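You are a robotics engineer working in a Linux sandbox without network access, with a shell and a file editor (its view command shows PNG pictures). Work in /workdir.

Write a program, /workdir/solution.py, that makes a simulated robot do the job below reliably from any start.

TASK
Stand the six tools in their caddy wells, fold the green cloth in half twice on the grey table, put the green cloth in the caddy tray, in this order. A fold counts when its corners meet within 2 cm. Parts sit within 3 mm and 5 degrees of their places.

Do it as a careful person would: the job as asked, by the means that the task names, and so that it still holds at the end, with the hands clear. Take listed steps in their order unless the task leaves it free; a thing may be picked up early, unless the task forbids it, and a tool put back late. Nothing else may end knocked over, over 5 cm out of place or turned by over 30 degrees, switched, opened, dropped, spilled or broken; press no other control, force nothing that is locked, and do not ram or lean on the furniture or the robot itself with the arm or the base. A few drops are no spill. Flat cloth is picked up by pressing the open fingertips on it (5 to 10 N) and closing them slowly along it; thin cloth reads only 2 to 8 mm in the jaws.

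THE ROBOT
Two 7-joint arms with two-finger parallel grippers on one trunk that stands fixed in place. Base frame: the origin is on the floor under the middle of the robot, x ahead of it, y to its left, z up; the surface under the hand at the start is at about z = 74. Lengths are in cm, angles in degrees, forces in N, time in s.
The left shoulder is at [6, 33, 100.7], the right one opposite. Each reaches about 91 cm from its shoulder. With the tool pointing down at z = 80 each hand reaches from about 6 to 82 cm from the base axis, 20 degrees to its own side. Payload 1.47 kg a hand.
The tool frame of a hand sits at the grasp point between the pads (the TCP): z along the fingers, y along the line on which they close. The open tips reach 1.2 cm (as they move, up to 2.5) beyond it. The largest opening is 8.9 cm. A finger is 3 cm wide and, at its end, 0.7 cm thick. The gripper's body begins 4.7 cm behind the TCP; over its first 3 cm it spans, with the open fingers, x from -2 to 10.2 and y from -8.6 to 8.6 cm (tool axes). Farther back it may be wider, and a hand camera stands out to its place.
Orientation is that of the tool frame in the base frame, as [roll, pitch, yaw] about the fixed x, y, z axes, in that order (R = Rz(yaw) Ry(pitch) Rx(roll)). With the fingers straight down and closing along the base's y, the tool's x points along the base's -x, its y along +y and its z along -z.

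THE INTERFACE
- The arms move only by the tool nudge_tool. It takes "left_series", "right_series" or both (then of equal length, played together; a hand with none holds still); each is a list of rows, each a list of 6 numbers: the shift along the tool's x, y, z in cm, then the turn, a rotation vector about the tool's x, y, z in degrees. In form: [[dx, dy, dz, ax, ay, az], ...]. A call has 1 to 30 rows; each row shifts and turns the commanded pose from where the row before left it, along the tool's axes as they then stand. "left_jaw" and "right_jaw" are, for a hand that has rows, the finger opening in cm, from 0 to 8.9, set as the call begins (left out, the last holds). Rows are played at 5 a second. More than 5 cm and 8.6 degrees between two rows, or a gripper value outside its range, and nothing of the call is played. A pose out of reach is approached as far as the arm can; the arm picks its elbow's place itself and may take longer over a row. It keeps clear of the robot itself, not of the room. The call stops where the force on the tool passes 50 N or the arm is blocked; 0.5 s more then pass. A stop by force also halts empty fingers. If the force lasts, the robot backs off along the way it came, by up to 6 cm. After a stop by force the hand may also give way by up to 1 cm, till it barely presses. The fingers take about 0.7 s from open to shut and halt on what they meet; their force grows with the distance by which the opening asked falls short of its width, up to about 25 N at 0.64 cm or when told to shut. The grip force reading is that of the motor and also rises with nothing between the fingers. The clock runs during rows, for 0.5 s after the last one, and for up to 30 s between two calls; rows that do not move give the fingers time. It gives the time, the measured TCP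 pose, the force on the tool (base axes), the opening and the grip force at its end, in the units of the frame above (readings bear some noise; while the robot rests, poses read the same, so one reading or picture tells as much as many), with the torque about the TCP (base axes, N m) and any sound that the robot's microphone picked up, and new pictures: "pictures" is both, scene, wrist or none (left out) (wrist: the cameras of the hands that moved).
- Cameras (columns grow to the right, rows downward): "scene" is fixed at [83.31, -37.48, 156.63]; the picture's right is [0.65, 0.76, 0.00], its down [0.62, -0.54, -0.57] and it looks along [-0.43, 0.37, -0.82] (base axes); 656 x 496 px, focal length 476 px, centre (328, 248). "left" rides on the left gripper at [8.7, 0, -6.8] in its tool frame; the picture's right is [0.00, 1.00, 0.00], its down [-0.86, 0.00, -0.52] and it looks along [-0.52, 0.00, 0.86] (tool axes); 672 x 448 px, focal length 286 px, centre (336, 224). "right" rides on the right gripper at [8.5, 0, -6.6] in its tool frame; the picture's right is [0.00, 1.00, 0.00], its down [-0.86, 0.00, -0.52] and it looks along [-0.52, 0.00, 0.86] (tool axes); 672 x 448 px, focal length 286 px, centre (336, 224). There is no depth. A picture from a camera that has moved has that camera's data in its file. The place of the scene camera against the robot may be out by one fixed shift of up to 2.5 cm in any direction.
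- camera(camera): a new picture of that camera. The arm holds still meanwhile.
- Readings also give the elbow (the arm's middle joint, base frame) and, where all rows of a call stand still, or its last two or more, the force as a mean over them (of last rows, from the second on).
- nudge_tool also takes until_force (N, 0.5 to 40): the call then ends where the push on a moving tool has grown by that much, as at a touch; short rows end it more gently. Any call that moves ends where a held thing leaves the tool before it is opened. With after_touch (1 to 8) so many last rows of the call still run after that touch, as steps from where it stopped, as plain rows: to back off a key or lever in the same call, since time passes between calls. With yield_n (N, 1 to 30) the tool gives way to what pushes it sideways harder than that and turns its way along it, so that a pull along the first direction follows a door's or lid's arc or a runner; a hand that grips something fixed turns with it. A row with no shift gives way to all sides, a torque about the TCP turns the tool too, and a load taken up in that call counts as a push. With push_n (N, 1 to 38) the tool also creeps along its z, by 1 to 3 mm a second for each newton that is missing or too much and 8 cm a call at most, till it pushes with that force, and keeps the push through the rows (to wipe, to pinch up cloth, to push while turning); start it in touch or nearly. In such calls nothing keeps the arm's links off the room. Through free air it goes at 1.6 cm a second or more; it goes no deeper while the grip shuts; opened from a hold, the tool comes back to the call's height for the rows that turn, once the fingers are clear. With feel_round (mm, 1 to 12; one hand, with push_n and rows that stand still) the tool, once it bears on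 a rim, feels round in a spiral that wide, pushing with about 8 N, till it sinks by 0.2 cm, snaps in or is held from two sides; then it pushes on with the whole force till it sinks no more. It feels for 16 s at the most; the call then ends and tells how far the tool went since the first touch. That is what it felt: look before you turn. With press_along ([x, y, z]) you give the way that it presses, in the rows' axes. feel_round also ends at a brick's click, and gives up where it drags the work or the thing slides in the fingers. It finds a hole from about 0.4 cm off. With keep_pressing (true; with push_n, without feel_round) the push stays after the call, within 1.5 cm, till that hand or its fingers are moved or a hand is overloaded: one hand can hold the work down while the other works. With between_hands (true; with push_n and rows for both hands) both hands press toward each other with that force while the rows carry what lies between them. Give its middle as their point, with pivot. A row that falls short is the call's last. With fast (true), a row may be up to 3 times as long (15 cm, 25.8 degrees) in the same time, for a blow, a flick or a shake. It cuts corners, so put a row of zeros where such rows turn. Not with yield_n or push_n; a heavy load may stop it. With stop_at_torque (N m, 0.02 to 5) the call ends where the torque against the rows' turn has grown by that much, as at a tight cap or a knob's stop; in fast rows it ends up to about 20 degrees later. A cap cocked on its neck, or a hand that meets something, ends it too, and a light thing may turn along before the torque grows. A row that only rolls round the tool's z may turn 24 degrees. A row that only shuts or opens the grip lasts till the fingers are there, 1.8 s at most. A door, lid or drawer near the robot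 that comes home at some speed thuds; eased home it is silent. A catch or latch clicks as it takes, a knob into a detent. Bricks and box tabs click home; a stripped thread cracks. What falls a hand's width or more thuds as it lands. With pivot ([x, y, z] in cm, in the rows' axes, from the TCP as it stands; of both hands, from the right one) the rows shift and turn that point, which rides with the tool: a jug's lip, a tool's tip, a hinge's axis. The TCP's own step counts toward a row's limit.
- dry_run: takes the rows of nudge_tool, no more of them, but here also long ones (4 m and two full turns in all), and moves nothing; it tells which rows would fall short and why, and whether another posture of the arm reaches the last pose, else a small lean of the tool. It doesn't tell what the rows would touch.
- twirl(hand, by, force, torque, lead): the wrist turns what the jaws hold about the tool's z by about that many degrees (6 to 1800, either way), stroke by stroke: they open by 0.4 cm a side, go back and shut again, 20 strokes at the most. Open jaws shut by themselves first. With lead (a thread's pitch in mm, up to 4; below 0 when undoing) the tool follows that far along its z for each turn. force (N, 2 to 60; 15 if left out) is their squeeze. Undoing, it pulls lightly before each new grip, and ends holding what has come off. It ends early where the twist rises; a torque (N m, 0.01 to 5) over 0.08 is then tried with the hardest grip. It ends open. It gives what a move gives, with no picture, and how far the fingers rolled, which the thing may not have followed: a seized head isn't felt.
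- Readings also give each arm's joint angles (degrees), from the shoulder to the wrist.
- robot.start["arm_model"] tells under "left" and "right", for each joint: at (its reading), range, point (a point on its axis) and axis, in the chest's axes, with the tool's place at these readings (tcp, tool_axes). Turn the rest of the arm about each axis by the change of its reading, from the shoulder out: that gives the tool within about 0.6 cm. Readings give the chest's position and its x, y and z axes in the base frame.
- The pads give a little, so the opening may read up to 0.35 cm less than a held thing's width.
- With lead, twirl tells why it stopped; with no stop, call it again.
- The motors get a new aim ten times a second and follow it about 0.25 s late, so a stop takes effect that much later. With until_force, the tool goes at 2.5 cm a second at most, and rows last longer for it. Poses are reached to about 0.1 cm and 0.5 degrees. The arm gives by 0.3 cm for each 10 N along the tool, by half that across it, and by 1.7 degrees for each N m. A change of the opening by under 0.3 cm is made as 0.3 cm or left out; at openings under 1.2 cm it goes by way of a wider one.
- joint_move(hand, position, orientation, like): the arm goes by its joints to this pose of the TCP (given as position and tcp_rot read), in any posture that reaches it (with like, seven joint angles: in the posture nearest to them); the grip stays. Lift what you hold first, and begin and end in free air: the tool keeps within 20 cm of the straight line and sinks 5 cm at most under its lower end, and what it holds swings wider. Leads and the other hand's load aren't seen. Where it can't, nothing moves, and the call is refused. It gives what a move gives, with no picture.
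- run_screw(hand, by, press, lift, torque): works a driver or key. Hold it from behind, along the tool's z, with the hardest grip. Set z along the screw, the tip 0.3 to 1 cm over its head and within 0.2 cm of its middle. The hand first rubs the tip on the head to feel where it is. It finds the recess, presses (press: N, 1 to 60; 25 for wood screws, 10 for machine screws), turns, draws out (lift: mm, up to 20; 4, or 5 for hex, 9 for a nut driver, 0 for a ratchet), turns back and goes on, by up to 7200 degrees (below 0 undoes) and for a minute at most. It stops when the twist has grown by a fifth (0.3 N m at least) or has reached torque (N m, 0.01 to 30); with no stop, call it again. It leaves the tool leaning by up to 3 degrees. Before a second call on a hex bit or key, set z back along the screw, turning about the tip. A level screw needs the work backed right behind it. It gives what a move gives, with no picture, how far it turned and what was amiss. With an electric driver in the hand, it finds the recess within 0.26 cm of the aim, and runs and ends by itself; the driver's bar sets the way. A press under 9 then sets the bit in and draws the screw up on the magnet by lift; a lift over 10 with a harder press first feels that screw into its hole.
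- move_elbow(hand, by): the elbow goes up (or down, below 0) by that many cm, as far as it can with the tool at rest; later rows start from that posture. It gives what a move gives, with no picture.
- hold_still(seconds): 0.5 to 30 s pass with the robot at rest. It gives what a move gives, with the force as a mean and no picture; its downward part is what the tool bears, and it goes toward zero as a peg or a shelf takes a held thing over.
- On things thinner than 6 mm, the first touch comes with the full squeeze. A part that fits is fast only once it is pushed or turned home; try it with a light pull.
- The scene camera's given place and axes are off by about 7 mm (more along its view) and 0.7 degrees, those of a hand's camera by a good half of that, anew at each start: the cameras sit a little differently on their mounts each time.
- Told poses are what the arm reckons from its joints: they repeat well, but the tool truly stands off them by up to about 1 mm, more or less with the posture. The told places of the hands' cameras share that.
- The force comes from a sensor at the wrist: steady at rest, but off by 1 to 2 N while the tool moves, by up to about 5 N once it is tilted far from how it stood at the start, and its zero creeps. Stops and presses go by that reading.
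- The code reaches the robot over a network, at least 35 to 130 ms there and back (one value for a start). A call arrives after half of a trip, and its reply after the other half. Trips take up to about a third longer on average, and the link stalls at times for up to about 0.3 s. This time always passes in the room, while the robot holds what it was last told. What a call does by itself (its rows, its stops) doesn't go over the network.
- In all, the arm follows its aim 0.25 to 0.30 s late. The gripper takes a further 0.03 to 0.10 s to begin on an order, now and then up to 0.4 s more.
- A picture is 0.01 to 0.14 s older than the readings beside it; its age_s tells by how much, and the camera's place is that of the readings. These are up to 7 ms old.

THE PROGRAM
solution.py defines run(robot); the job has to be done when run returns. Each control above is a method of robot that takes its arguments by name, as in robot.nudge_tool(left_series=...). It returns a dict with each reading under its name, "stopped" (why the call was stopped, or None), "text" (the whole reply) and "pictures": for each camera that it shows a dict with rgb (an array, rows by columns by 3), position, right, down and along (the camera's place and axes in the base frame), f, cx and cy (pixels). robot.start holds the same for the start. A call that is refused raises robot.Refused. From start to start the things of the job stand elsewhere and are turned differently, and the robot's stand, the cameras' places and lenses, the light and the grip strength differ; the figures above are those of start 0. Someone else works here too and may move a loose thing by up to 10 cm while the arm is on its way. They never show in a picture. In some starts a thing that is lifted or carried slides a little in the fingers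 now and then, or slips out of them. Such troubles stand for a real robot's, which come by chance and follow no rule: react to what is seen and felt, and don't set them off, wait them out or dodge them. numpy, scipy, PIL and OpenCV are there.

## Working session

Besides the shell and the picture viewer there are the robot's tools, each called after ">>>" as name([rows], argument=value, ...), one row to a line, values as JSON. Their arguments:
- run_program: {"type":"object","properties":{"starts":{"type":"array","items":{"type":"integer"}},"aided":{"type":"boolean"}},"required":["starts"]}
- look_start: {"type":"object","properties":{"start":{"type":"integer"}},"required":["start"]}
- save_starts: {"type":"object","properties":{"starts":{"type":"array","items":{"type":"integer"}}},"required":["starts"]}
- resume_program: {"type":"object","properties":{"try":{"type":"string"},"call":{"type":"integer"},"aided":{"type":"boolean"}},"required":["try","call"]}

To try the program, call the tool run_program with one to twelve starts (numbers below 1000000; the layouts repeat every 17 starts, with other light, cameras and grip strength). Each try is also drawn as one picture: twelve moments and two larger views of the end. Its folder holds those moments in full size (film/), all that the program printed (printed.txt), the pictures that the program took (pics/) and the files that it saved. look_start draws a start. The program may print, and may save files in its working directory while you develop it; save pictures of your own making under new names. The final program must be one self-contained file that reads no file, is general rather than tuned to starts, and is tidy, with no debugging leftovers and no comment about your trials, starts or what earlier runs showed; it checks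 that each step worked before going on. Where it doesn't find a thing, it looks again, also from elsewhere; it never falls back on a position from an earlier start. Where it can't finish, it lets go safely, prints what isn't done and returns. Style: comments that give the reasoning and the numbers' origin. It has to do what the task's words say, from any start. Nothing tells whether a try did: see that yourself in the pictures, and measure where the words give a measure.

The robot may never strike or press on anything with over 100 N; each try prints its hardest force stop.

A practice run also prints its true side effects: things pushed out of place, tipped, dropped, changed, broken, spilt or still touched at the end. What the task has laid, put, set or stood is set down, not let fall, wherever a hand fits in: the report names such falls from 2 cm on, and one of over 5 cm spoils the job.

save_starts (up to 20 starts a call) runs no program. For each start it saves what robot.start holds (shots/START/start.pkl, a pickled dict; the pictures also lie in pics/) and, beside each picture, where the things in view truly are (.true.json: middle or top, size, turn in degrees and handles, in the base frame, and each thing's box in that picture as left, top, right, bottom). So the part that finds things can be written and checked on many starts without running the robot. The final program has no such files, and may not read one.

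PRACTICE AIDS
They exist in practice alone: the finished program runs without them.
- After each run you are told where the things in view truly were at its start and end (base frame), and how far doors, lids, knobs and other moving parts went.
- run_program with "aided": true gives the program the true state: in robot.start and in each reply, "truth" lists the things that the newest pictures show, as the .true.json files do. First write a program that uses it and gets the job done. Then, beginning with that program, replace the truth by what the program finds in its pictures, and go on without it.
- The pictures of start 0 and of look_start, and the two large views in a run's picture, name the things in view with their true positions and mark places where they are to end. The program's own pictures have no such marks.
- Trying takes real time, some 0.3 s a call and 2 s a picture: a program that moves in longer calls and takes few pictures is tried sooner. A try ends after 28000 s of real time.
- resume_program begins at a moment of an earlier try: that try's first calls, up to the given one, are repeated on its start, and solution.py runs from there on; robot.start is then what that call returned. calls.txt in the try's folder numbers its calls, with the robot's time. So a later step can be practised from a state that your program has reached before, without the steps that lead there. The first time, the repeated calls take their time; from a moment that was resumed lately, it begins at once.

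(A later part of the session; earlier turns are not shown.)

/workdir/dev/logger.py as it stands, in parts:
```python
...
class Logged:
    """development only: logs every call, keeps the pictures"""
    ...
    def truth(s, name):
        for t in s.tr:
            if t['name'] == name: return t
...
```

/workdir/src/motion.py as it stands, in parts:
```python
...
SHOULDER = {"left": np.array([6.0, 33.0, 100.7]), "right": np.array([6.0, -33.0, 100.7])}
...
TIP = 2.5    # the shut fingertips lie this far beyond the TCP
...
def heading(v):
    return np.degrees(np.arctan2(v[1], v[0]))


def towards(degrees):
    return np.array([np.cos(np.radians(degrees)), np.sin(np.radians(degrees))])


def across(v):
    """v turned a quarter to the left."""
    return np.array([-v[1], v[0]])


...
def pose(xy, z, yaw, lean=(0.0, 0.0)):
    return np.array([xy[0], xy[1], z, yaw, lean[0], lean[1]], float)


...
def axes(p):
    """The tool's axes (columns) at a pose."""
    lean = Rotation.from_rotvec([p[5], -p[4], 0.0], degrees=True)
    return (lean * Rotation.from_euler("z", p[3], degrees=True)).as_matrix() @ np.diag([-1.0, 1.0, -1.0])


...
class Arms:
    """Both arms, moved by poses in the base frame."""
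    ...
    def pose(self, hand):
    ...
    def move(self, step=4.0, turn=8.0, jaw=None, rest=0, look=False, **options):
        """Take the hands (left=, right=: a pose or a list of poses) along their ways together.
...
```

View /workdir/viz/a.png

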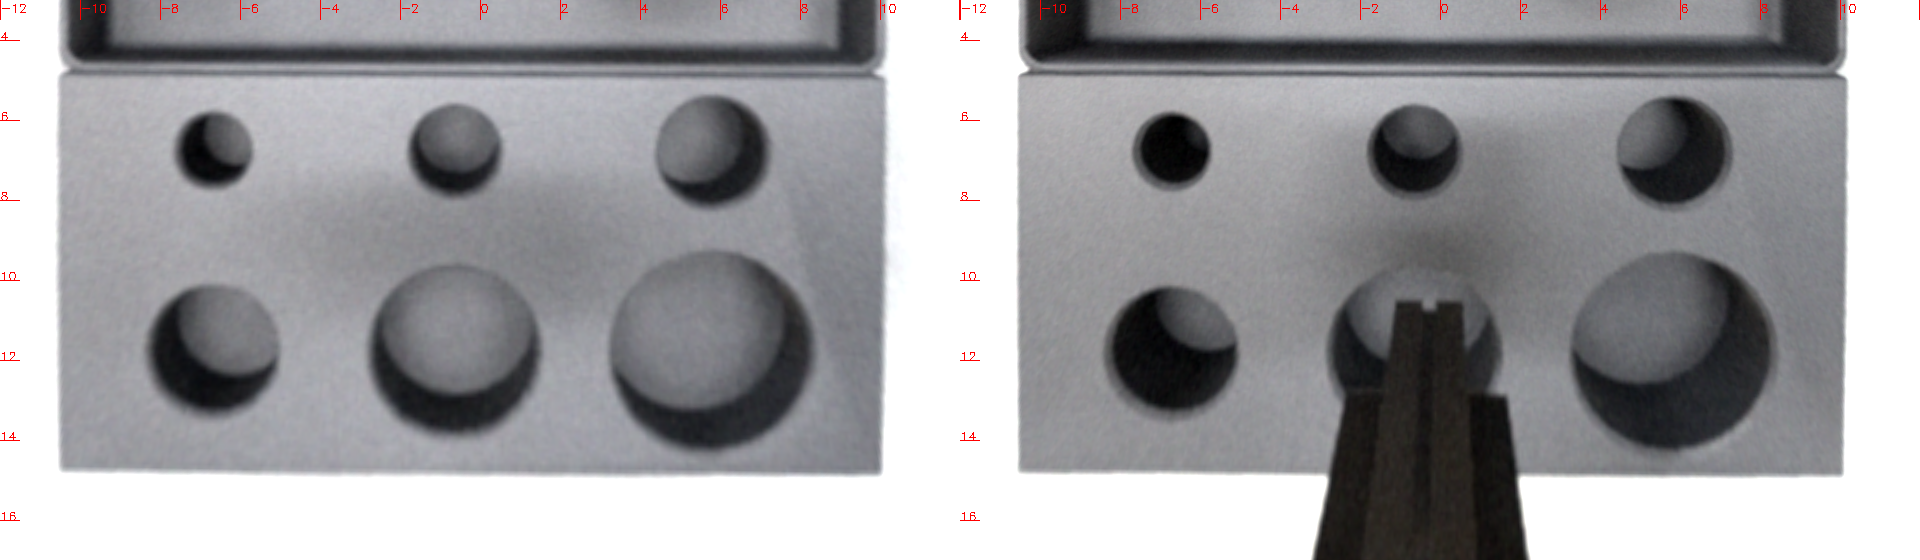

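```bash
cd /workdir && cat > dev/p6.py <<'E'

TABLE = 74.0
TOOLS = ['putty pot', 'lens fluid bottle', 'air blower', 'red lens brush', 'screen spray', 'swab tube']
def aimed(hand, target, z, yaw, tilt=0.0, off=14.0):
    """tips at height z, target seen `off` degrees from the tool's axis"""
    back = towards(yaw)   # from the camera toward the fingers
    p = pose((0, 0), z, yaw, -tilt * back)
    for _ in range(2):
        R = axes(p); cam = R @ [8.6, 0, -6.7 - TIP]; ray = R @ [-np.sin(np.radians(off)), 0, np.cos(np.radians(off))]
        p[:2] = np.array(target[:2]) - cam[:2] - ray[:2] * (target[2] - z - cam[2]) / ray[2]
    return p
def run(robot):
    R = Logged(robot); A = Arms(R)
    T = {t['name']: t for t in robot.start['truth']}
    cad = T['cleaning caddy']; c = np.array(cad['centre'][:2]); w = across(towards(cad['yaw']))
    print(c, cad['yaw'])
    A.move(right=pose((35, -45), 105, -180), left=aimed('left', (42, 7, 76), 108, 180, 14), look=True)
    block = np.r_[c + 9.5 * w, 76.4]
    arm = heading(c - SHOULDER['left'][:2])
    for k, z in ((70, 92), (180, 97), (290, 92)):
        A.move(left=aimed('left', block, z, arm + k), look=True)
    A.move(left=aimed('left', np.r_[c - 5 * w, 78], 95, arm + 200, 0, 20), look=True)
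    A.move(left=aimed('left', np.r_[c - 5 * w, 78], 95, arm + 110, 0, 20), look=True)
    for n in TOOLS:
        t = R.truth(n) or T[n]
        A.move(left=pose(t['centre'], 87.5, arm + 110), look=True)
    A.move(left=pose((30, 45), 105, 120))
    arm = heading(c - SHOULDER['right'][:2])
    for k, z in ((70, 92), (180, 97), (290, 92)):
        A.move(right=aimed('right', block, z, arm - k), look=True)
E
cat src/motion.py src/view.py src/cloth_see.py dev/logger.py dev/p6.py > solution.py
```

```text
(no output)
```

>>> run_program(starts=[0,1,3,4,5,8,10,12,14,15], aided=true)

```text
start 0: the program ran to its end; ended at 49 s after 16 calls; force stops 0; side effects: none; picture: runs/008_start0/film.png
truly, at the start (base frame, cm): putty pot middle [41.5, 10.2, 76.9], turned -91.0 degrees; lens fluid bottle middle [42.1, 17.2, 77.4], turned -91.0 degrees; air blower middle [32.6, 14.3, 79.8], turned -91.0 degrees; red lens brush middle [32.2, 20.8, 78.8], turned -91.0 degrees; screen spray middle [33.0, 7.6, 79.5], turned -91.0 degrees; swab tube middle [41.2, 22.5, 78.5], turned -91.0 degrees; green cloth middle [52.0, -23.1, 75.6], its own corners [[56.9, -13.6, 74.1], [49.6, -18.9, 74.1], [45.6, -36.6, 74.1], [61.5, -19.9, 74.1]], 27% lying open; grey table top [63.5, -37.2, 74.0], turned -90.0 degrees; caddy tray top [37.4, 14.8, 74.4], turned -91.0 degrees; cleaning caddy middle [42.4, 14.7, 75.2], turned -91.0 degrees; thumb nut middle [51.3, 44.2, 83.6], turned -90.0 degrees; scrap tray middle [53.5, 35.5, 75.2], turned -90.0 degrees; battery cell middle [51.3, 47.1, 78.1], turned -90.0 degrees; contact lid middle [51.3, 50.5, 82.2], turned -90.0 degrees; cell frame middle [51.3, 50.5, 81.0], turned -90.0 degrees; scorched cell middle [51.3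, 49.4, 78.1], turned -90.0 degrees
truly, at the end (base frame, cm): putty pot middle [41.5, 10.2, 76.9], turned -91.0 degrees; lens fluid bottle middle [42.1, 17.2, 77.4], turned -91.0 degrees; air blower middle [32.6, 14.3, 79.8], turned -91.0 degrees; red lens brush middle [32.2, 20.8, 78.8], turned -91.0 degrees; screen spray middle [33.0, 7.6, 79.5], turned -91.0 degrees; swab tube middle [41.2, 22.5, 78.5], turned -91.0 degrees; green cloth middle [52.0, -23.1, 75.6], its own corners [[56.9, -13.6, 74.1], [49.6, -18.9, 74.1], [45.6, -36.6, 74.1], [61.5, -19.9, 74.1]], 27% lying open; grey table top [63.5, -37.2, 74.0], turned -90.0 degrees; caddy tray top [37.4, 14.8, 74.4], turned -91.0 degrees; cleaning caddy middle [42.4, 14.7, 75.2], turned -91.0 degrees; scrap tray middle [53.5, 35.5, 75.2], turned -90.0 degrees; thumb nut middle [51.3, 44.2, 83.6], turned -90.0 degrees; contact lid middle [51.3, 50.5, 82.2], turned -90.0 degrees; thumb nut middle [51.3, 56.8, 83.6], turned -90.0 degrees; cell frame middle [51.3, 50.5, 81.0], turned -90.0 degrees; battery cell middle [51.3, 47.1, 78.1], turned -90.0 degrees
[42.4 14.7] -91.0

start 1: the program ran to its end; ended at 50 s after 16 calls; force stops 0; side effects: none; picture: runs/008_start1/film.png
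truly, at the start (base frame, cm): putty pot middle [45.2, 3.5, 76.9], turned 52.0 degrees; lens fluid bottle middle [40.5, -1.7, 77.4], turned 52.0 degrees; air blower middle [49.8, -5.2, 79.8], turned 52.0 degrees; red lens brush middle [46.2, -10.6, 78.8], turned 52.0 degrees; screen spray middle [53.5, 0.4, 79.5], turned 52.0 degrees; swab tube middle [38.0, -6.5, 78.5], turned 52.0 degrees; green cloth middle [36.2, -38.8, 76.1], its own corners [[42.7, -30.0, 74.1], [33.1, -36.1, 74.1], [27.5, -49.4, 74.1], [42.8, -38.8, 74.2]], 19% lying open; grey table top [58.5, -47.2, 74.0], turned -90.0 degrees; caddy tray top [45.7, -2.7, 74.4], turned 52.0 degrees; cleaning caddy middle [41.8, 0.4, 75.2], turned 52.0 degrees; thumb nut middle [46.3, 34.2, 83.6], turned -90.0 degrees; scrap tray middle [48.5, 25.5, 75.2], turned -90.0 degrees; battery cell middle [46.3, 37.1, 78.1], turned -90.0 degrees; contact lid middle [46.3, 40.5, 82.2], turned -90.0 degrees; cell frame middle [46.3, 40.5, 81.0], turned -90.0 degrees; powerpack base middle [46.3, 40.5, 79.0], turned -90.0 degrees
truly, at the end (base frame, cm): putty pot middle [45.2, 3.5, 76.9], turned 52.0 degrees; lens fluid bottle middle [40.5, -1.7, 77.4], turned 52.0 degrees; air blower middle [49.8, -5.2, 79.8], turned 52.0 degrees; red lens brush middle [46.2, -10.6, 78.8], turned 52.0 degrees; screen spray middle [53.5, 0.4, 79.5], turned 52.0 degrees; swab tube middle [38.0, -6.5, 78.5], turned 52.0 degrees; green cloth middle [36.2, -38.8, 76.1], its own corners [[42.7, -30.0, 74.1], [33.1, -36.1, 74.1], [27.5, -49.4, 74.1], [42.8, -38.8, 74.2]], 19% lying open; grey table top [58.5, -47.2, 74.0], turned -90.0 degrees; caddy tray top [45.7, -2.7, 74.4], turned 52.0 degrees; cleaning caddy middle [41.8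, 0.4, 75.2], turned 52.0 degrees; scrap tray middle [48.5, 25.5, 75.2], turned -90.0 degrees; contact lid middle [46.3, 40.5, 82.2], turned -90.0 degrees; thumb nut middle [46.3, 34.2, 83.6], turned -90.0 degrees; cell frame middle [46.3, 40.5, 81.0], turned -90.0 degrees; battery cell middle [46.3, 37.1, 78.1], turned -90.0 degrees; powerpack base middle [46.3, 40.5, 79.0], turned -90.0 degrees
[41.8  0.4] 52.0

start 3: the program ran to its end; ended at 51 s after 16 calls; force stops 0; side effects: none; picture: runs/008_start3/film.png
truly, at the start (base frame, cm): putty pot middle [44.9, 8.7, 76.9], turned 94.0 degrees; lens fluid bottle middle [44.9, 1.7, 77.4], turned 94.0 degrees; air blower middle [54.1, 5.4, 79.8], turned 94.0 degrees; red lens brush middle [55.1, -1.0, 78.8], turned 94.0 degrees; screen spray middle [53.1, 12.1, 79.5], turned 94.0 degrees; swab tube middle [46.3, -3.5, 78.5], turned 94.0 degrees; green cloth middle [39.2, -26.8, 75.6], its own corners [[46.1, -18.1, 74.1], [37.2, -22.1, 74.1], [29.3, -36.1, 74.1], [47.8, -25.8, 74.2]], 25% lying open; grey table top [58.5, -42.2, 74.0], turned -90.0 degrees; caddy tray top [49.4, 4.6, 74.4], turned 94.0 degrees; cleaning caddy middle [44.4, 4.2, 75.2], turned 94.0 degrees; scrap tray middle [48.5, 30.5, 75.2], turned -90.0 degrees; thumb nut middle [46.3, 39.2, 83.6], turned -90.0 degrees; battery cell middle [46.3, 42.1, 78.1], turned -90.0 degrees; contact lid middle [46.3, 45.5, 82.2], turned -90.0 degrees; cell frame middle [46.3, 45.5, 81.0], turned -90.0 degrees; powerpack base middle [46.3, 45.5, 79.0], turned -90.0 degrees
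truly, at the end (base frame, cm): putty pot middle [44.9, 8.7, 76.9], turned 94.0 degrees; lens fluid bottle middle [44.9, 1.7, 77.4], turned 94.0 degrees; air blower middle [54.1, 5.4, 79.8], turned 94.0 degrees; red lens brush middle [55.1, -1.0, 78.8], turned 94.0 degrees; screen spray middle [53.1, 12.1, 79.5], turned 94.0 degrees; swab tube middle [46.3, -3.5, 78.5], turned 94.0 degrees; green cloth middle [39.2, -26.8, 75.6], its own corners [[46.1, -18.1, 74.1], [37.2, -22.1, 74.1], [29.3, -36.1, 74.1], [47.8, -25.8, 74.2]], 25% lying open; grey table top [58.5, -42.2, 74.0], turned -90.0 degrees; caddy tray top [49.4, 4.6, 74.4], turned 94.0 degrees; cleaning caddy middle [44.4, 4.2, 75.2], turned 94.0 degrees; contact lid middle [46.3, 45.5, 82.2], turned -90.0 degrees; cell frame middle [46.3, 45.5, 81.0], turned -90.0 degrees; scrap tray middle [48.5, 30.5, 75.2], turned -90.0 degrees; powerpack base middle [46.3, 45.5, 79.0], turned -90.0 degrees
[44.4  4.2] 94.0

start 4: the program ran to its end; ended at 49 s after 16 calls; force stops 0; side effects: none; picture: runs/008_start4/film.png
truly, at the start (base frame, cm): putty pot middle [38.0, -3.3, 76.9], turned -171.0 degrees; lens fluid bottle middle [45.0, -2.7, 77.4], turned -171.0 degrees; air blower middle [40.5, 6.2, 79.8], turned -171.0 degrees; red lens brush middle [46.9, 7.7, 78.8], turned -171.0 degrees; screen spray middle [34.0, 4.7, 79.5], turned -171.0 degrees; swab tube middle [50.1, -0.9, 78.5], turned -171.0 degrees; green cloth middle [44.2, -34.0, 75.8], its own corners [[51.1, -27.5, 74.1], [42.3, -30.9, 74.1], [36.5, -44.6, 74.1], [52.9, -31.3, 74.1]], 21% lying open; grey table top [63.5, -52.2, 74.0], turned -90.0 degrees; caddy tray top [41.8, 1.6, 74.4], turned -171.0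 degrees; cleaning caddy middle [42.6, -3.4, 75.2], turned -171.0 degrees; thumb nut middle [51.3, 29.2, 83.6], turned -90.0 degrees; scrap tray middle [53.5, 20.5, 75.2], turned -90.0 degrees; battery cell middle [51.3, 32.1, 78.1], turned -90.0 degrees; contact lid middle [51.3, 35.5, 82.2], turned -90.0 degrees; cell frame middle [51.3, 35.5, 81.0], turned -90.0 degrees; scorched cell middle [51.3, 34.4, 78.1], turned -90.0 degrees
truly, at the end (base frame, cm): putty pot middle [38.0, -3.3, 76.9], turned -171.0 degrees; lens fluid bottle middle [45.0, -2.7, 77.4], turned -171.0 degrees; air blower middle [40.5, 6.2, 79.8], turned -171.0 degrees; red lens brush middle [46.9, 7.7, 78.8], turned -171.0 degrees; screen spray middle [34.0, 4.7, 79.5], turned -171.0 degrees; swab tube middle [50.1, -0.9, 78.5], turned -171.0 degrees; green cloth middle [44.2, -34.0, 75.8], its own corners [[51.1, -27.5, 74.1], [42.3, -30.9, 74.1], [36.5, -44.6, 74.1], [52.9, -31.3, 74.1]], 21% lying open; caddy tray top [41.8, 1.6, 74.4], turned -171.0 degrees; cleaning caddy middle [42.6, -3.4, 75.2], turned -171.0 degrees; thumb nut middle [51.3, 41.8, 83.6], turned -90.0 degrees; contact lid middle [51.3, 35.5, 82.2], turned -90.0 degrees; cell frame middle [51.3, 35.5, 81.0], turned -90.0 degrees; thumb nut middle [51.3, 29.2, 83.6], turned -90.0 degrees; new cell middle [51.3, 50.5, 77.7], turned -90.0 degrees; scrap tray middle [53.5, 20.5, 75.2], turned -90.0 degrees; battery cell middle [51.3, 32.1, 78.1], turned -90.0 degrees
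[42.6 -3.4] -171.0

start 5: the program ran to its end; ended at 49 s after 16 calls; force stops 0; side effects: none; picture: runs/008_start5/film.png
truly, at the start (base frame, cm): putty pot middle [39.1, -3.0, 76.9], turned -87.0 degrees; lens fluid bottle middle [39.3, 4.0, 77.4], turned -87.0 degrees; air blower middle [29.9, 0.6, 79.8], turned -87.0 degrees; red lens brush middle [29.1, 7.0, 78.8], turned -87.0 degrees; screen spray middle [30.7, -6.1, 79.5], turned -87.0 degrees; swab tube middle [38.1, 9.2, 78.5], turned -87.0 degrees; green cloth middle [39.4, -24.9, 76.0], its own corners [[46.9, -17.4, 74.6], [37.9, -21.9, 74.1], [34.9, -37.3, 74.1], [45.3, -22.1, 74.1]], 23% lying open; grey table top [58.5, -42.2, 74.0], turned -90.0 degrees; caddy tray top [34.7, 1.3, 74.4], turned -87.0 degrees; cleaning caddy middle [39.7, 1.5, 75.2], turned -87.0 degrees; scrap tray middle [48.5, 30.5, 75.2], turned -90.0 degrees; thumb nut middle [46.3, 39.2, 83.6], turned -90.0 degrees; battery cell middle [46.3, 42.1, 78.1], turned -90.0 degrees; contact lid middle [46.3, 45.5, 82.2], turned -90.0 degrees; cell frame middle [46.3, 45.5, 81.0], turned -90.0 degrees
truly, at the end (base frame, cm): putty pot middle [39.1, -3.0, 76.9], turned -87.0 degrees; lens fluid bottle middle [39.3, 4.0, 77.4], turned -87.0 degrees; air blower middle [29.9, 0.6, 79.8], turned -87.0 degrees; red lens brush middle [29.1, 7.0, 78.8], turned -87.0 degrees; screen spray middle [30.7, -6.1, 79.5], turned -87.0 degrees; swab tube middle [38.1, 9.2, 78.5], turned -87.0 degrees; green cloth middle [39.4, -24.9, 76.0], its own corners [[46.9, -17.4, 74.6], [37.9, -21.9, 74.1], [34.9, -37.3, 74.1], [45.3, -22.1, 74.1]], 23% lying open; caddy tray top [34.7, 1.3, 74.4], turned -87.0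 degrees; cleaning caddy middle [39.7, 1.5, 75.2], turned -87.0 degrees; thumb nut middle [46.3, 39.2, 83.6], turned -90.0 degrees; thumb nut middle [46.3, 51.8, 83.6], turned -90.0 degrees; contact lid middle [46.3, 45.5, 82.2], turned -90.0 degrees; cell frame middle [46.3, 45.5, 81.0], turned -90.0 degrees; scrap tray middle [48.5, 30.5, 75.2], turned -90.0 degrees; scorched cell middle [46.3, 44.4, 78.1], turned -90.0 degrees; battery cell middle [46.3, 46.6, 78.1], turned -90.0 degrees
[39.7  1.5] -87.0

start 8: the program ran to its end; ended at 49 s after 16 calls; force stops 0; side effects: none; picture: runs/008_start8/film.png
truly, at the start (base frame, cm): putty pot middle [45.4, 12.5, 76.9], turned 91.0 degrees; lens fluid bottle middle [45.1, 5.5, 77.4], turned 91.0 degrees; air blower middle [54.5, 8.7, 79.8], turned 91.0 degrees; red lens brush middle [55.1, 2.2, 78.8], turned 91.0 degrees; screen spray middle [53.8, 15.4, 79.5], turned 91.0 degrees; swab tube middle [46.2, 0.2, 78.5], turned 91.0 degrees; green cloth middle [42.6, -32.7, 75.7], its own corners [[46.6, -23.7, 74.1], [37.8, -29.6, 74.1], [32.4, -40.9, 74.1], [48.3, -34.6, 74.7]], 26% lying open; grey table top [58.5, -47.2, 74.0], turned -90.0 degrees; caddy tray top [49.7, 8.1, 74.4], turned 91.0 degrees; cleaning caddy middle [44.7, 8.0, 75.2], turned 91.0 degrees; thumb nut middle [46.3, 34.2, 83.6], turned -90.0 degrees; scrap tray middle [48.5, 25.5, 75.2], turned -90.0 degrees; contact lid middle [46.3, 40.5, 82.2], turned -90.0 degrees; cell frame middle [46.3, 40.5, 81.0], turned -90.0 degrees; powerpack base middle [46.3, 40.5, 79.0], turned -90.0 degrees; thumb nut middle [46.3, 46.8, 83.6], turned -90.0 degrees
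truly, at the end (base frame, cm): putty pot middle [45.4, 12.5, 76.9], turned 91.0 degrees; lens fluid bottle middle [45.1, 5.5, 77.4], turned 91.0 degrees; air blower middle [54.5, 8.7, 79.8], turned 91.0 degrees; red lens brush middle [55.1, 2.2, 78.8], turned 91.0 degrees; screen spray middle [53.8, 15.4, 79.5], turned 91.0 degrees; swab tube middle [46.2, 0.2, 78.5], turned 91.0 degrees; green cloth middle [42.6, -32.7, 75.7], its own corners [[46.6, -23.7, 74.1], [37.8, -29.6, 74.1], [32.4, -40.9, 74.1], [48.3, -34.6, 74.7]], 26% lying open; grey table top [58.5, -47.2, 74.0], turned -90.0 degrees; caddy tray top [49.7, 8.1, 74.4], turned 91.0 degrees; cleaning caddy middle [44.7, 8.0, 75.2], turned 91.0 degrees; thumb nut middle [46.3, 46.8, 83.6], turned -90.0 degrees; scrap tray middle [48.5, 25.5, 75.2], turned -90.0 degrees; thumb nut middle [46.3, 34.2, 83.6], turned -90.0 degrees; contact lid middle [46.3, 40.5, 82.2], turned -90.0 degrees; cell frame middle [46.3, 40.5, 81.0], turned -90.0 degrees; battery cell middle [46.3, 37.1, 78.1], turned -90.0 degrees
[44.7  8. ] 91.0

start 10: the program ran to its end; ended at 49 s after 16 calls; force stops 0; side effects: none; picture: runs/008_start10/film.png
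truly, at the start (base frame, cm): putty pot middle [42.8, 1.6, 76.9], turned -78.0 degrees; lens fluid bottle middle [41.8, 8.6, 77.4], turned -78.0 degrees; air blower middle [33.2, 3.6, 79.8], turned -78.0 degrees; red lens brush middle [31.3, 9.8, 78.8], turned -78.0 degrees; screen spray middle [35.1, -2.8, 79.5], turned -78.0 degrees; swab tube middle [39.7, 13.5, 78.5], turned -78.0 degrees; green cloth middle [41.6, -29.6, 75.9], its own corners [[47.8, -20.5, 74.1], [38.5, -25.6, 74.1], [31.4, -38.1, 74.1], [44.3, -30.0, 74.2]], 21% lying open; grey table top [58.5, -42.2, 74.0], turned -90.0 degrees; caddy tray top [37.8, 5.1, 74.4], turned -78.0 degrees; cleaning caddy middle [42.7, 6.2, 75.2], turned -78.0 degrees; thumb nut middle [46.3, 39.2, 83.6], turned -90.0 degrees; scrap tray middle [48.5, 30.5, 75.2], turned -90.0 degrees; orange t-shirt middle [83.7, -42.9, 78.4], its own corners (two of the hem, then the upper outer ends) [[74.3, -43.7, 74.3], [84.7, -41.1, 74.2], [75.6, -55.8, 75.2], [76.8, -37.0, 74.1]], the middle of its top edge [94.7, -46.1, 74.5], 12% lying open
truly, at the end (base frame, cm): putty pot middle [42.8, 1.6, 76.9], turned -78.0 degrees; lens fluid bottle middle [41.8, 8.6, 77.4], turned -78.0 degrees; air blower middle [33.2, 3.6, 79.8], turned -78.0 degrees; red lens brush middle [31.3, 9.8, 78.8], turned -78.0 degrees; screen spray middle [35.1, -2.8, 79.5], turned -78.0 degrees; swab tube middle [39.7, 13.5, 78.5], turned -78.0 degrees; green cloth middle [41.6, -29.6, 75.9], its own corners [[47.8, -20.5, 74.1], [38.5, -25.6, 74.1], [31.4, -38.1, 74.1], [44.3, -30.0, 74.2]], 21% lying open; grey table top [58.5, -42.2, 74.0], turned -90.0 degrees; caddy tray top [37.8, 5.1, 74.4], turned -78.0 degrees; cleaning caddy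 middle [42.7, 6.2, 75.2], turned -78.0 degrees; scrap tray middle [48.5, 30.5, 75.2], turned -90.0 degrees; thumb nut middle [46.3, 39.2, 83.6], turned -90.0 degrees; contact lid middle [46.3, 45.5, 82.2], turned -90.0 degrees; cell frame middle [46.3, 45.5, 81.0], turned -90.0 degrees; scorched cell middle [46.3, 44.4, 78.1], turned -90.0 degrees; battery cell middle [46.3, 46.6, 78.1], turned -90.0 degrees
[42.7  6.2] -78.0

start 12: the program ran to its end; ended at 49 s after 16 calls; force stops 0; side effects: none; picture: runs/008_start12/film.png
truly, at the start (base frame, cm): putty pot middle [45.7, 4.8, 76.9], turned 11.0 degrees; lens fluid bottle middle [38.8, 3.9, 77.4], turned 11.0 degrees; air blower middle [43.6, -4.8, 79.8], turned 11.0 degrees; red lens brush middle [37.3, -6.6, 78.8], turned 11.0 degrees; screen spray middle [50.0, -3.0, 79.5], turned 11.0 degrees; swab tube middle [33.8, 1.9, 78.5], turned 11.0 degrees; green cloth middle [50.1, -30.1, 75.6], its own corners [[53.5, -19.9, 74.1], [48.6, -26.8, 74.1], [41.5, -42.5, 74.1], [57.3, -30.8, 74.1]], 21% lying open; grey table top [63.5, -42.2, 74.0], turned -90.0 degrees; caddy tray top [42.1, -0.2, 74.4], turned 11.0 degrees; cleaning caddy middle [41.1, 4.7, 75.2], turned 11.0 degrees; scrap tray middle [53.5, 30.5, 75.2], turned -90.0 degrees; thumb nut middle [51.3, 39.2, 83.6], turned -90.0 degrees; battery cell middle [51.3, 42.1, 78.1], turned -90.0 degrees; contact lid middle [51.3, 45.5, 82.2], turned -90.0 degrees; cell frame middle [51.3, 45.5, 81.0], turned -90.0 degrees
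truly, at the end (base frame, cm): putty pot middle [45.7, 4.8, 76.9], turned 11.0 degrees; lens fluid bottle middle [38.8, 3.9, 77.4], turned 11.0 degrees; air blower middle [43.6, -4.8, 79.8], turned 11.0 degrees; red lens brush middle [37.3, -6.6, 78.8], turned 11.0 degrees; screen spray middle [50.0, -3.0, 79.5], turned 11.0 degrees; swab tube middle [33.8, 1.9, 78.5], turned 11.0 degrees; green cloth middle [50.1, -30.1, 75.6], its own corners [[53.5, -19.9, 74.1], [48.6, -26.8, 74.1], [41.5, -42.5, 74.1], [57.3, -30.8, 74.1]], 21% lying open; grey table top [63.5, -42.2, 74.0], turned -90.0 degrees; caddy tray top [42.1, -0.2, 74.4], turned 11.0 degrees; cleaning caddy middle [41.1, 4.7, 75.2], turned 11.0 degrees; thumb nut middle [51.3, 39.2, 83.6], turned -90.0 degrees; scrap tray middle [53.5, 30.5, 75.2], turned -90.0 degrees; thumb nut middle [51.3, 51.8, 83.6], turned -90.0 degrees; contact lid middle [51.3, 45.5, 82.2], turned -90.0 degrees; battery cell middle [51.3, 42.1, 78.1], turned -90.0 degrees; cell frame middle [51.3, 45.5, 81.0], turned -90.0 degrees
[41.1  4.7] 11.0

start 14: the program ran to its end; ended at 50 s after 16 calls; force stops 0; side effects: none; picture: runs/008_start14/film.png
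truly, at the start (base frame, cm): putty pot middle [39.5, 12.1, 76.9], turned -164.0 degrees; lens fluid bottle middle [46.3, 13.6, 77.4], turned -164.0 degrees; air blower middle [40.8, 21.9, 79.8], turned -164.0 degrees; red lens brush middle [46.9, 24.2, 78.8], turned -164.0 degrees; screen spray middle [34.5, 19.5, 79.5], turned -164.0 degrees; swab tube middle [51.1, 16.0, 78.5], turned -164.0 degrees; green cloth middle [43.7, -20.4, 75.6], its own corners [[49.2, -10.2, 74.1], [41.9, -16.1, 74.1], [33.0, -29.9, 74.1], [48.7, -23.2, 74.4]], 26% lying open; grey table top [63.5, -37.2, 74.0], turned -90.0 degrees; caddy tray top [42.6, 17.4, 74.4], turned -164.0 degrees; thumb nut middle [51.3, 44.2, 83.6], turned -90.0 degrees; cleaning caddy middle [44.0, 12.6, 75.2], turned -164.0 degrees; scrap tray middle [53.5, 35.5, 75.2], turned -90.0 degrees; contact lid middle [51.3, 50.5, 82.2], turned -90.0 degrees; battery cell middle [51.3, 47.1, 78.1], turned -90.0 degrees; cell frame middle [51.3, 50.5, 81.0], turned -90.0 degrees; scorched cell middle [51.3, 49.4, 78.1], turned -90.0 degrees
truly, at the end (base frame, cm): putty pot middle [39.5, 12.1, 76.9], turned -164.0 degrees; lens fluid bottle middle [46.3, 13.6, 77.4], turned -164.0 degrees; air blower middle [40.8, 21.9, 79.8], turned -164.0 degrees; red lens brush middle [46.9, 24.2, 78.8], turned -164.0 degrees; screen spray middle [34.5, 19.5, 79.5], turned -164.0 degrees; swab tube middle [51.1, 16.0, 78.5], turned -164.0 degrees; green cloth middle [43.7, -20.4, 75.6], its own corners [[49.2, -10.2, 74.1], [41.9, -16.1, 74.1], [33.0, -29.9, 74.1], [48.7, -23.2, 74.4]], 26% lying open; grey table top [63.5, -37.2, 74.0], turned -90.0 degrees; caddy tray top [42.6, 17.4, 74.4], turned -164.0 degrees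; cleaning caddy middle [44.0, 12.6, 75.2], turned -164.0 degrees; thumb nut middle [51.3, 44.2, 83.6], turned -90.0 degrees; contact lid middle [51.3, 50.5, 82.2], turned -90.0 degrees; cell frame middle [51.3, 50.5, 81.0], turned -90.0 degrees; battery cell middle [51.3, 47.1, 78.1], turned -90.0 degrees; scrap tray middle [53.5, 35.5, 75.2], turned -90.0 degrees; powerpack base middle [51.3, 50.5, 79.0], turned -90.0 degrees
[44.  12.6] -164.0

start 15: the program ran to its end; ended at 48 s after 16 calls; force stops 0; side effects: none; picture: runs/008_start15/film.png
truly, at the start (base frame, cm): putty pot middle [38.6, 13.5, 76.9], turned -125.0 degrees; lens fluid bottle middle [43.1, 18.9, 77.4], turned -125.0 degrees; air blower middle [33.5, 21.9, 79.8], turned -125.0 degrees; red lens brush middle [36.9, 27.5, 78.8], turned -125.0 degrees; screen spray middle [30.1, 16.1, 79.5], turned -125.0 degrees; swab tube middle [45.3, 23.8, 78.5], turned -125.0 degrees; green cloth middle [43.9, -19.5, 75.5], its own corners [[51.0, -10.1, 74.1], [42.5, -16.4, 74.1], [33.3, -31.0, 74.1], [53.4, -23.3, 74.1]], 27% lying open; grey table top [58.5, -32.2, 74.0], turned -90.0 degrees; caddy tray top [37.8, 19.5, 74.4], turned -125.0 degrees; thumb nut middle [46.3, 49.2, 83.6], turned -90.0 degrees; cleaning caddy middle [41.9, 16.7, 75.2], turned -125.0 degrees; scrap tray middle [48.5, 40.5, 75.2], turned -90.0 degrees; battery cell middle [46.3, 52.1, 78.1], turned -90.0 degrees; contact lid middle [46.3, 55.5, 82.2], turned -90.0 degrees; cell frame middle [46.3, 55.5, 81.0], turned -90.0 degrees; powerpack base middle [46.3, 55.5, 79.0], turned -90.0 degrees
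truly, at the end (base frame, cm): putty pot middle [38.6, 13.5, 76.9], turned -125.0 degrees; lens fluid bottle middle [43.1, 18.9, 77.4], turned -125.0 degrees; air blower middle [33.5, 21.9, 79.8], turned -125.0 degrees; red lens brush middle [36.9, 27.5, 78.8], turned -125.0 degrees; screen spray middle [30.1, 16.1, 79.5], turned -125.0 degrees; swab tube middle [45.3, 23.8, 78.5], turned -125.0 degrees; green cloth middle [43.9, -19.5, 75.5], its own corners [[51.0, -10.1, 74.1], [42.5, -16.4, 74.1], [33.3, -31.0, 74.1], [53.4, -23.3, 74.1]], 27% lying open; grey table top [58.5, -32.2, 74.0], turned -90.0 degrees; caddy tray top [37.8, 19.5, 74.4], turned -125.0 degrees; cleaning caddy middle [41.9, 16.7, 75.2], turned -125.0 degrees; thumb nut middle [46.3, 49.2, 83.6], turned -90.0 degrees; contact lid middle [46.3, 55.5, 82.2], turned -90.0 degrees; cell frame middle [46.3, 55.5, 81.0], turned -90.0 degrees; thumb nut middle [46.3, 61.8, 83.6], turned -90.0 degrees; scrap tray middle [48.5, 40.5, 75.2], turned -90.0 degrees; battery cell middle [46.3, 52.1, 78.1], turned -90.0 degrees
[41.9 16.7] -125.0
```

```bash
cd /workdir; grep -h '>' runs/008_*/log.txt | cut -c1-200 | sort | uniq -c | head; python3 dev/show.py 3 0.95 '008_start0:1-12:l'
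```

```text
12
```

View /workdir/viz/a.png

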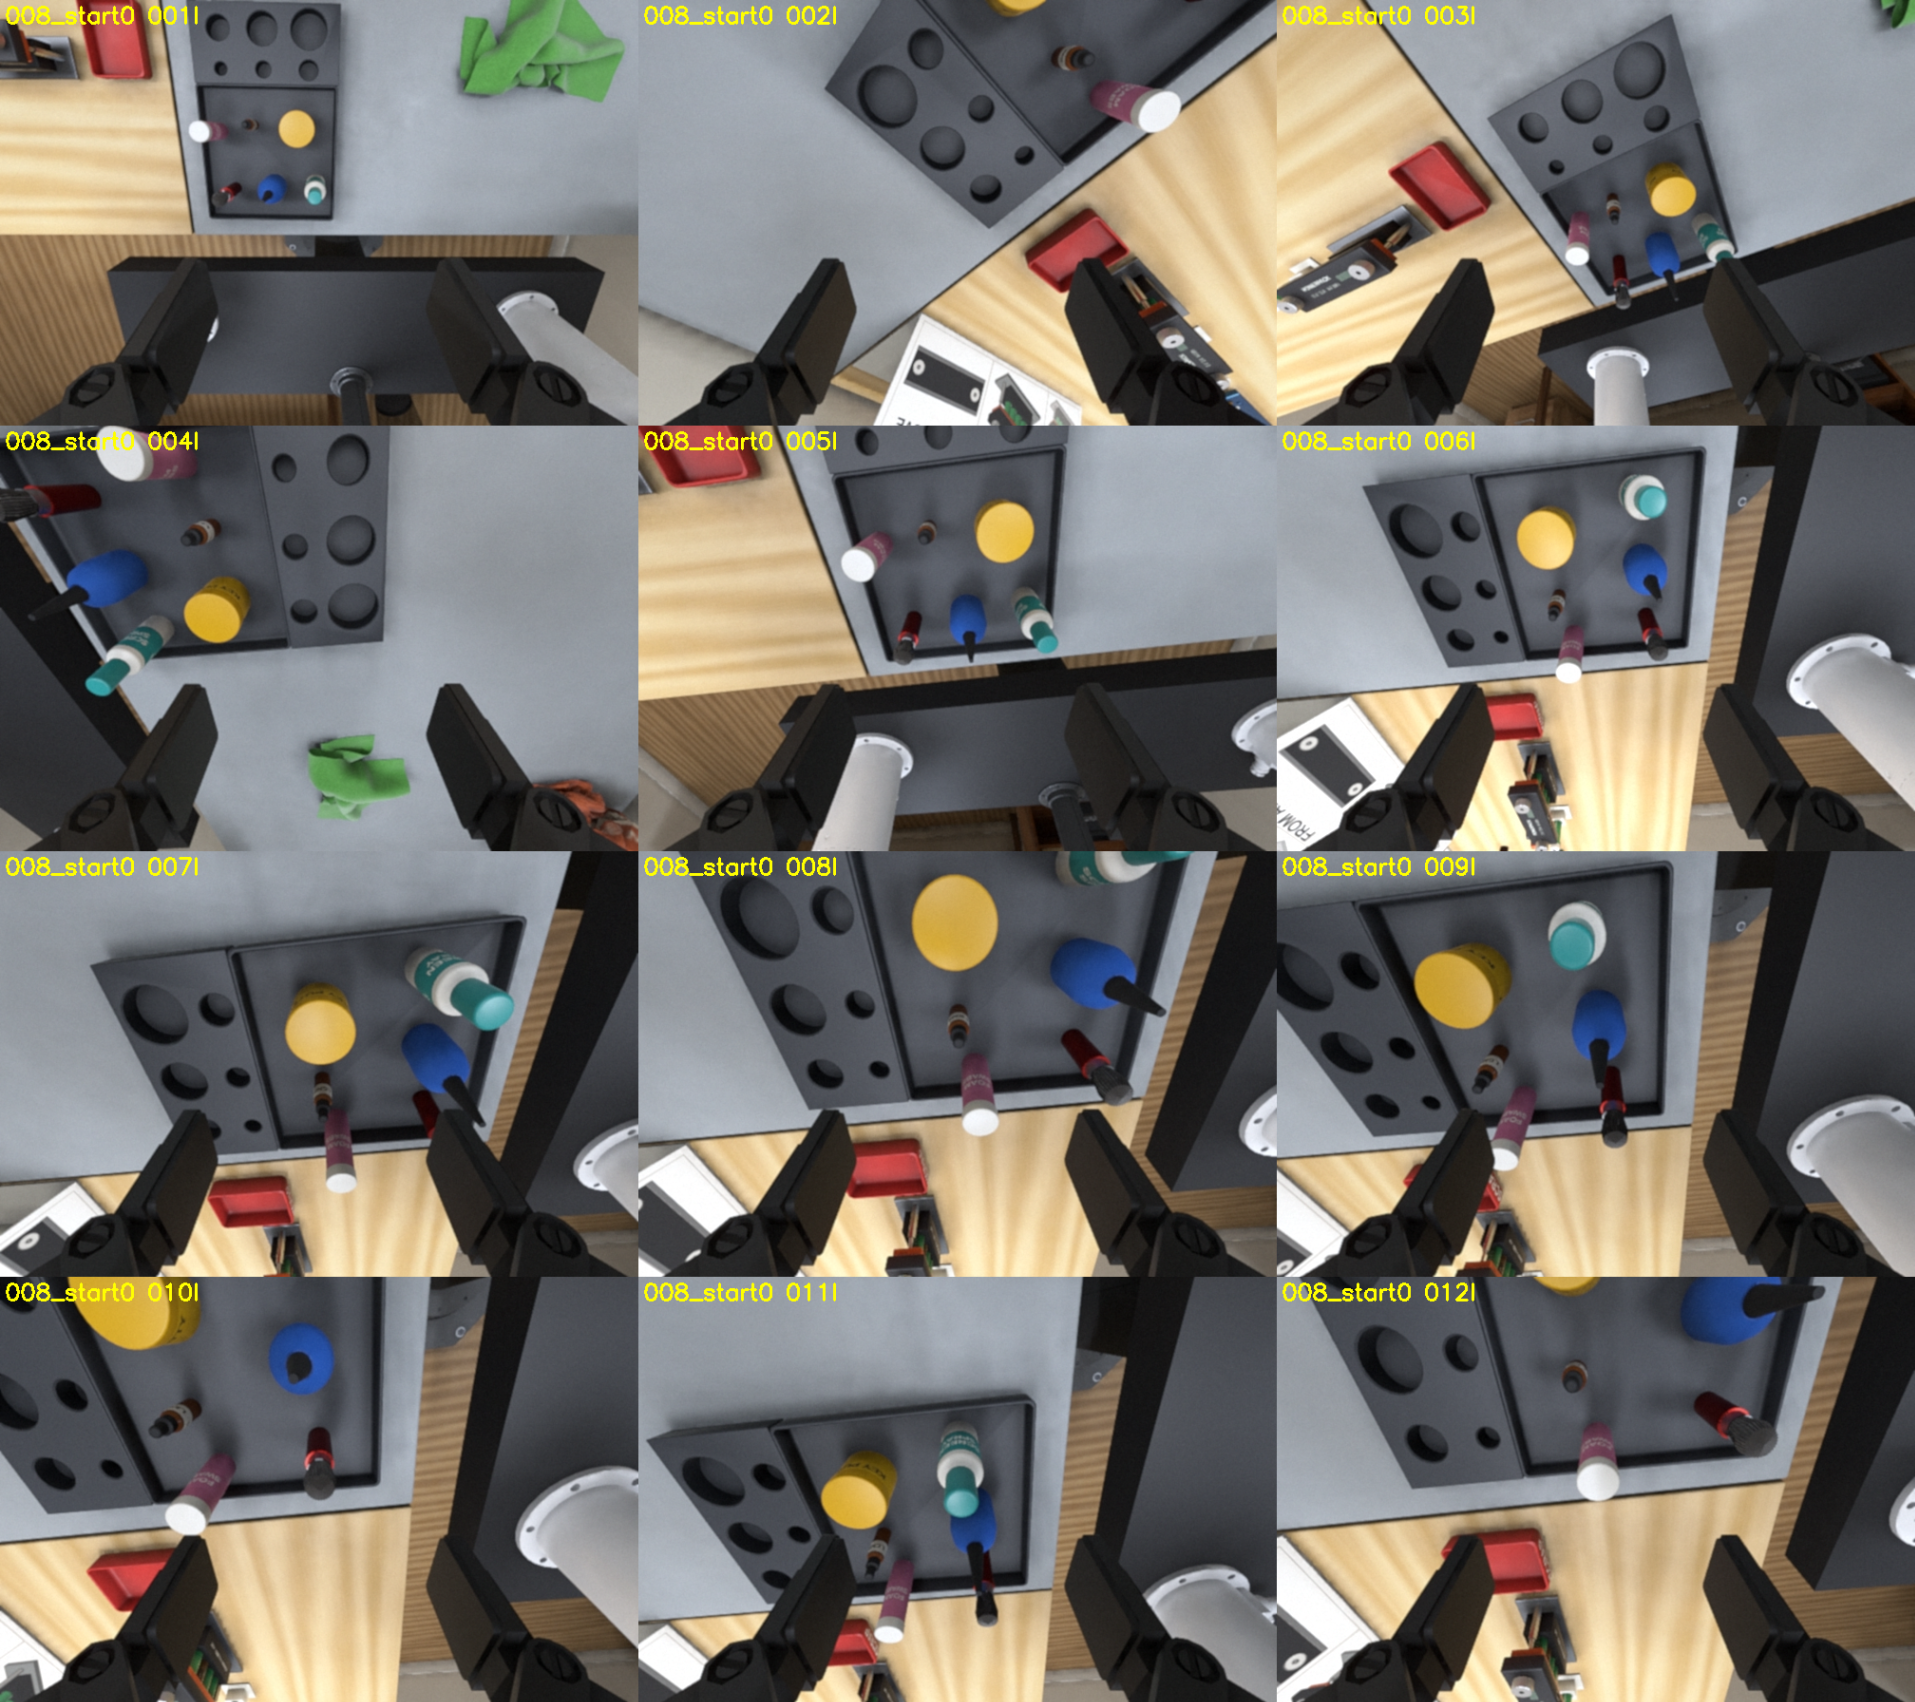

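```bash
cd /workdir && python3 dev/show.py 4 0.7 008_start{1,3,4,5,8,10,12,14}:1,3:l
```

```text
16
```

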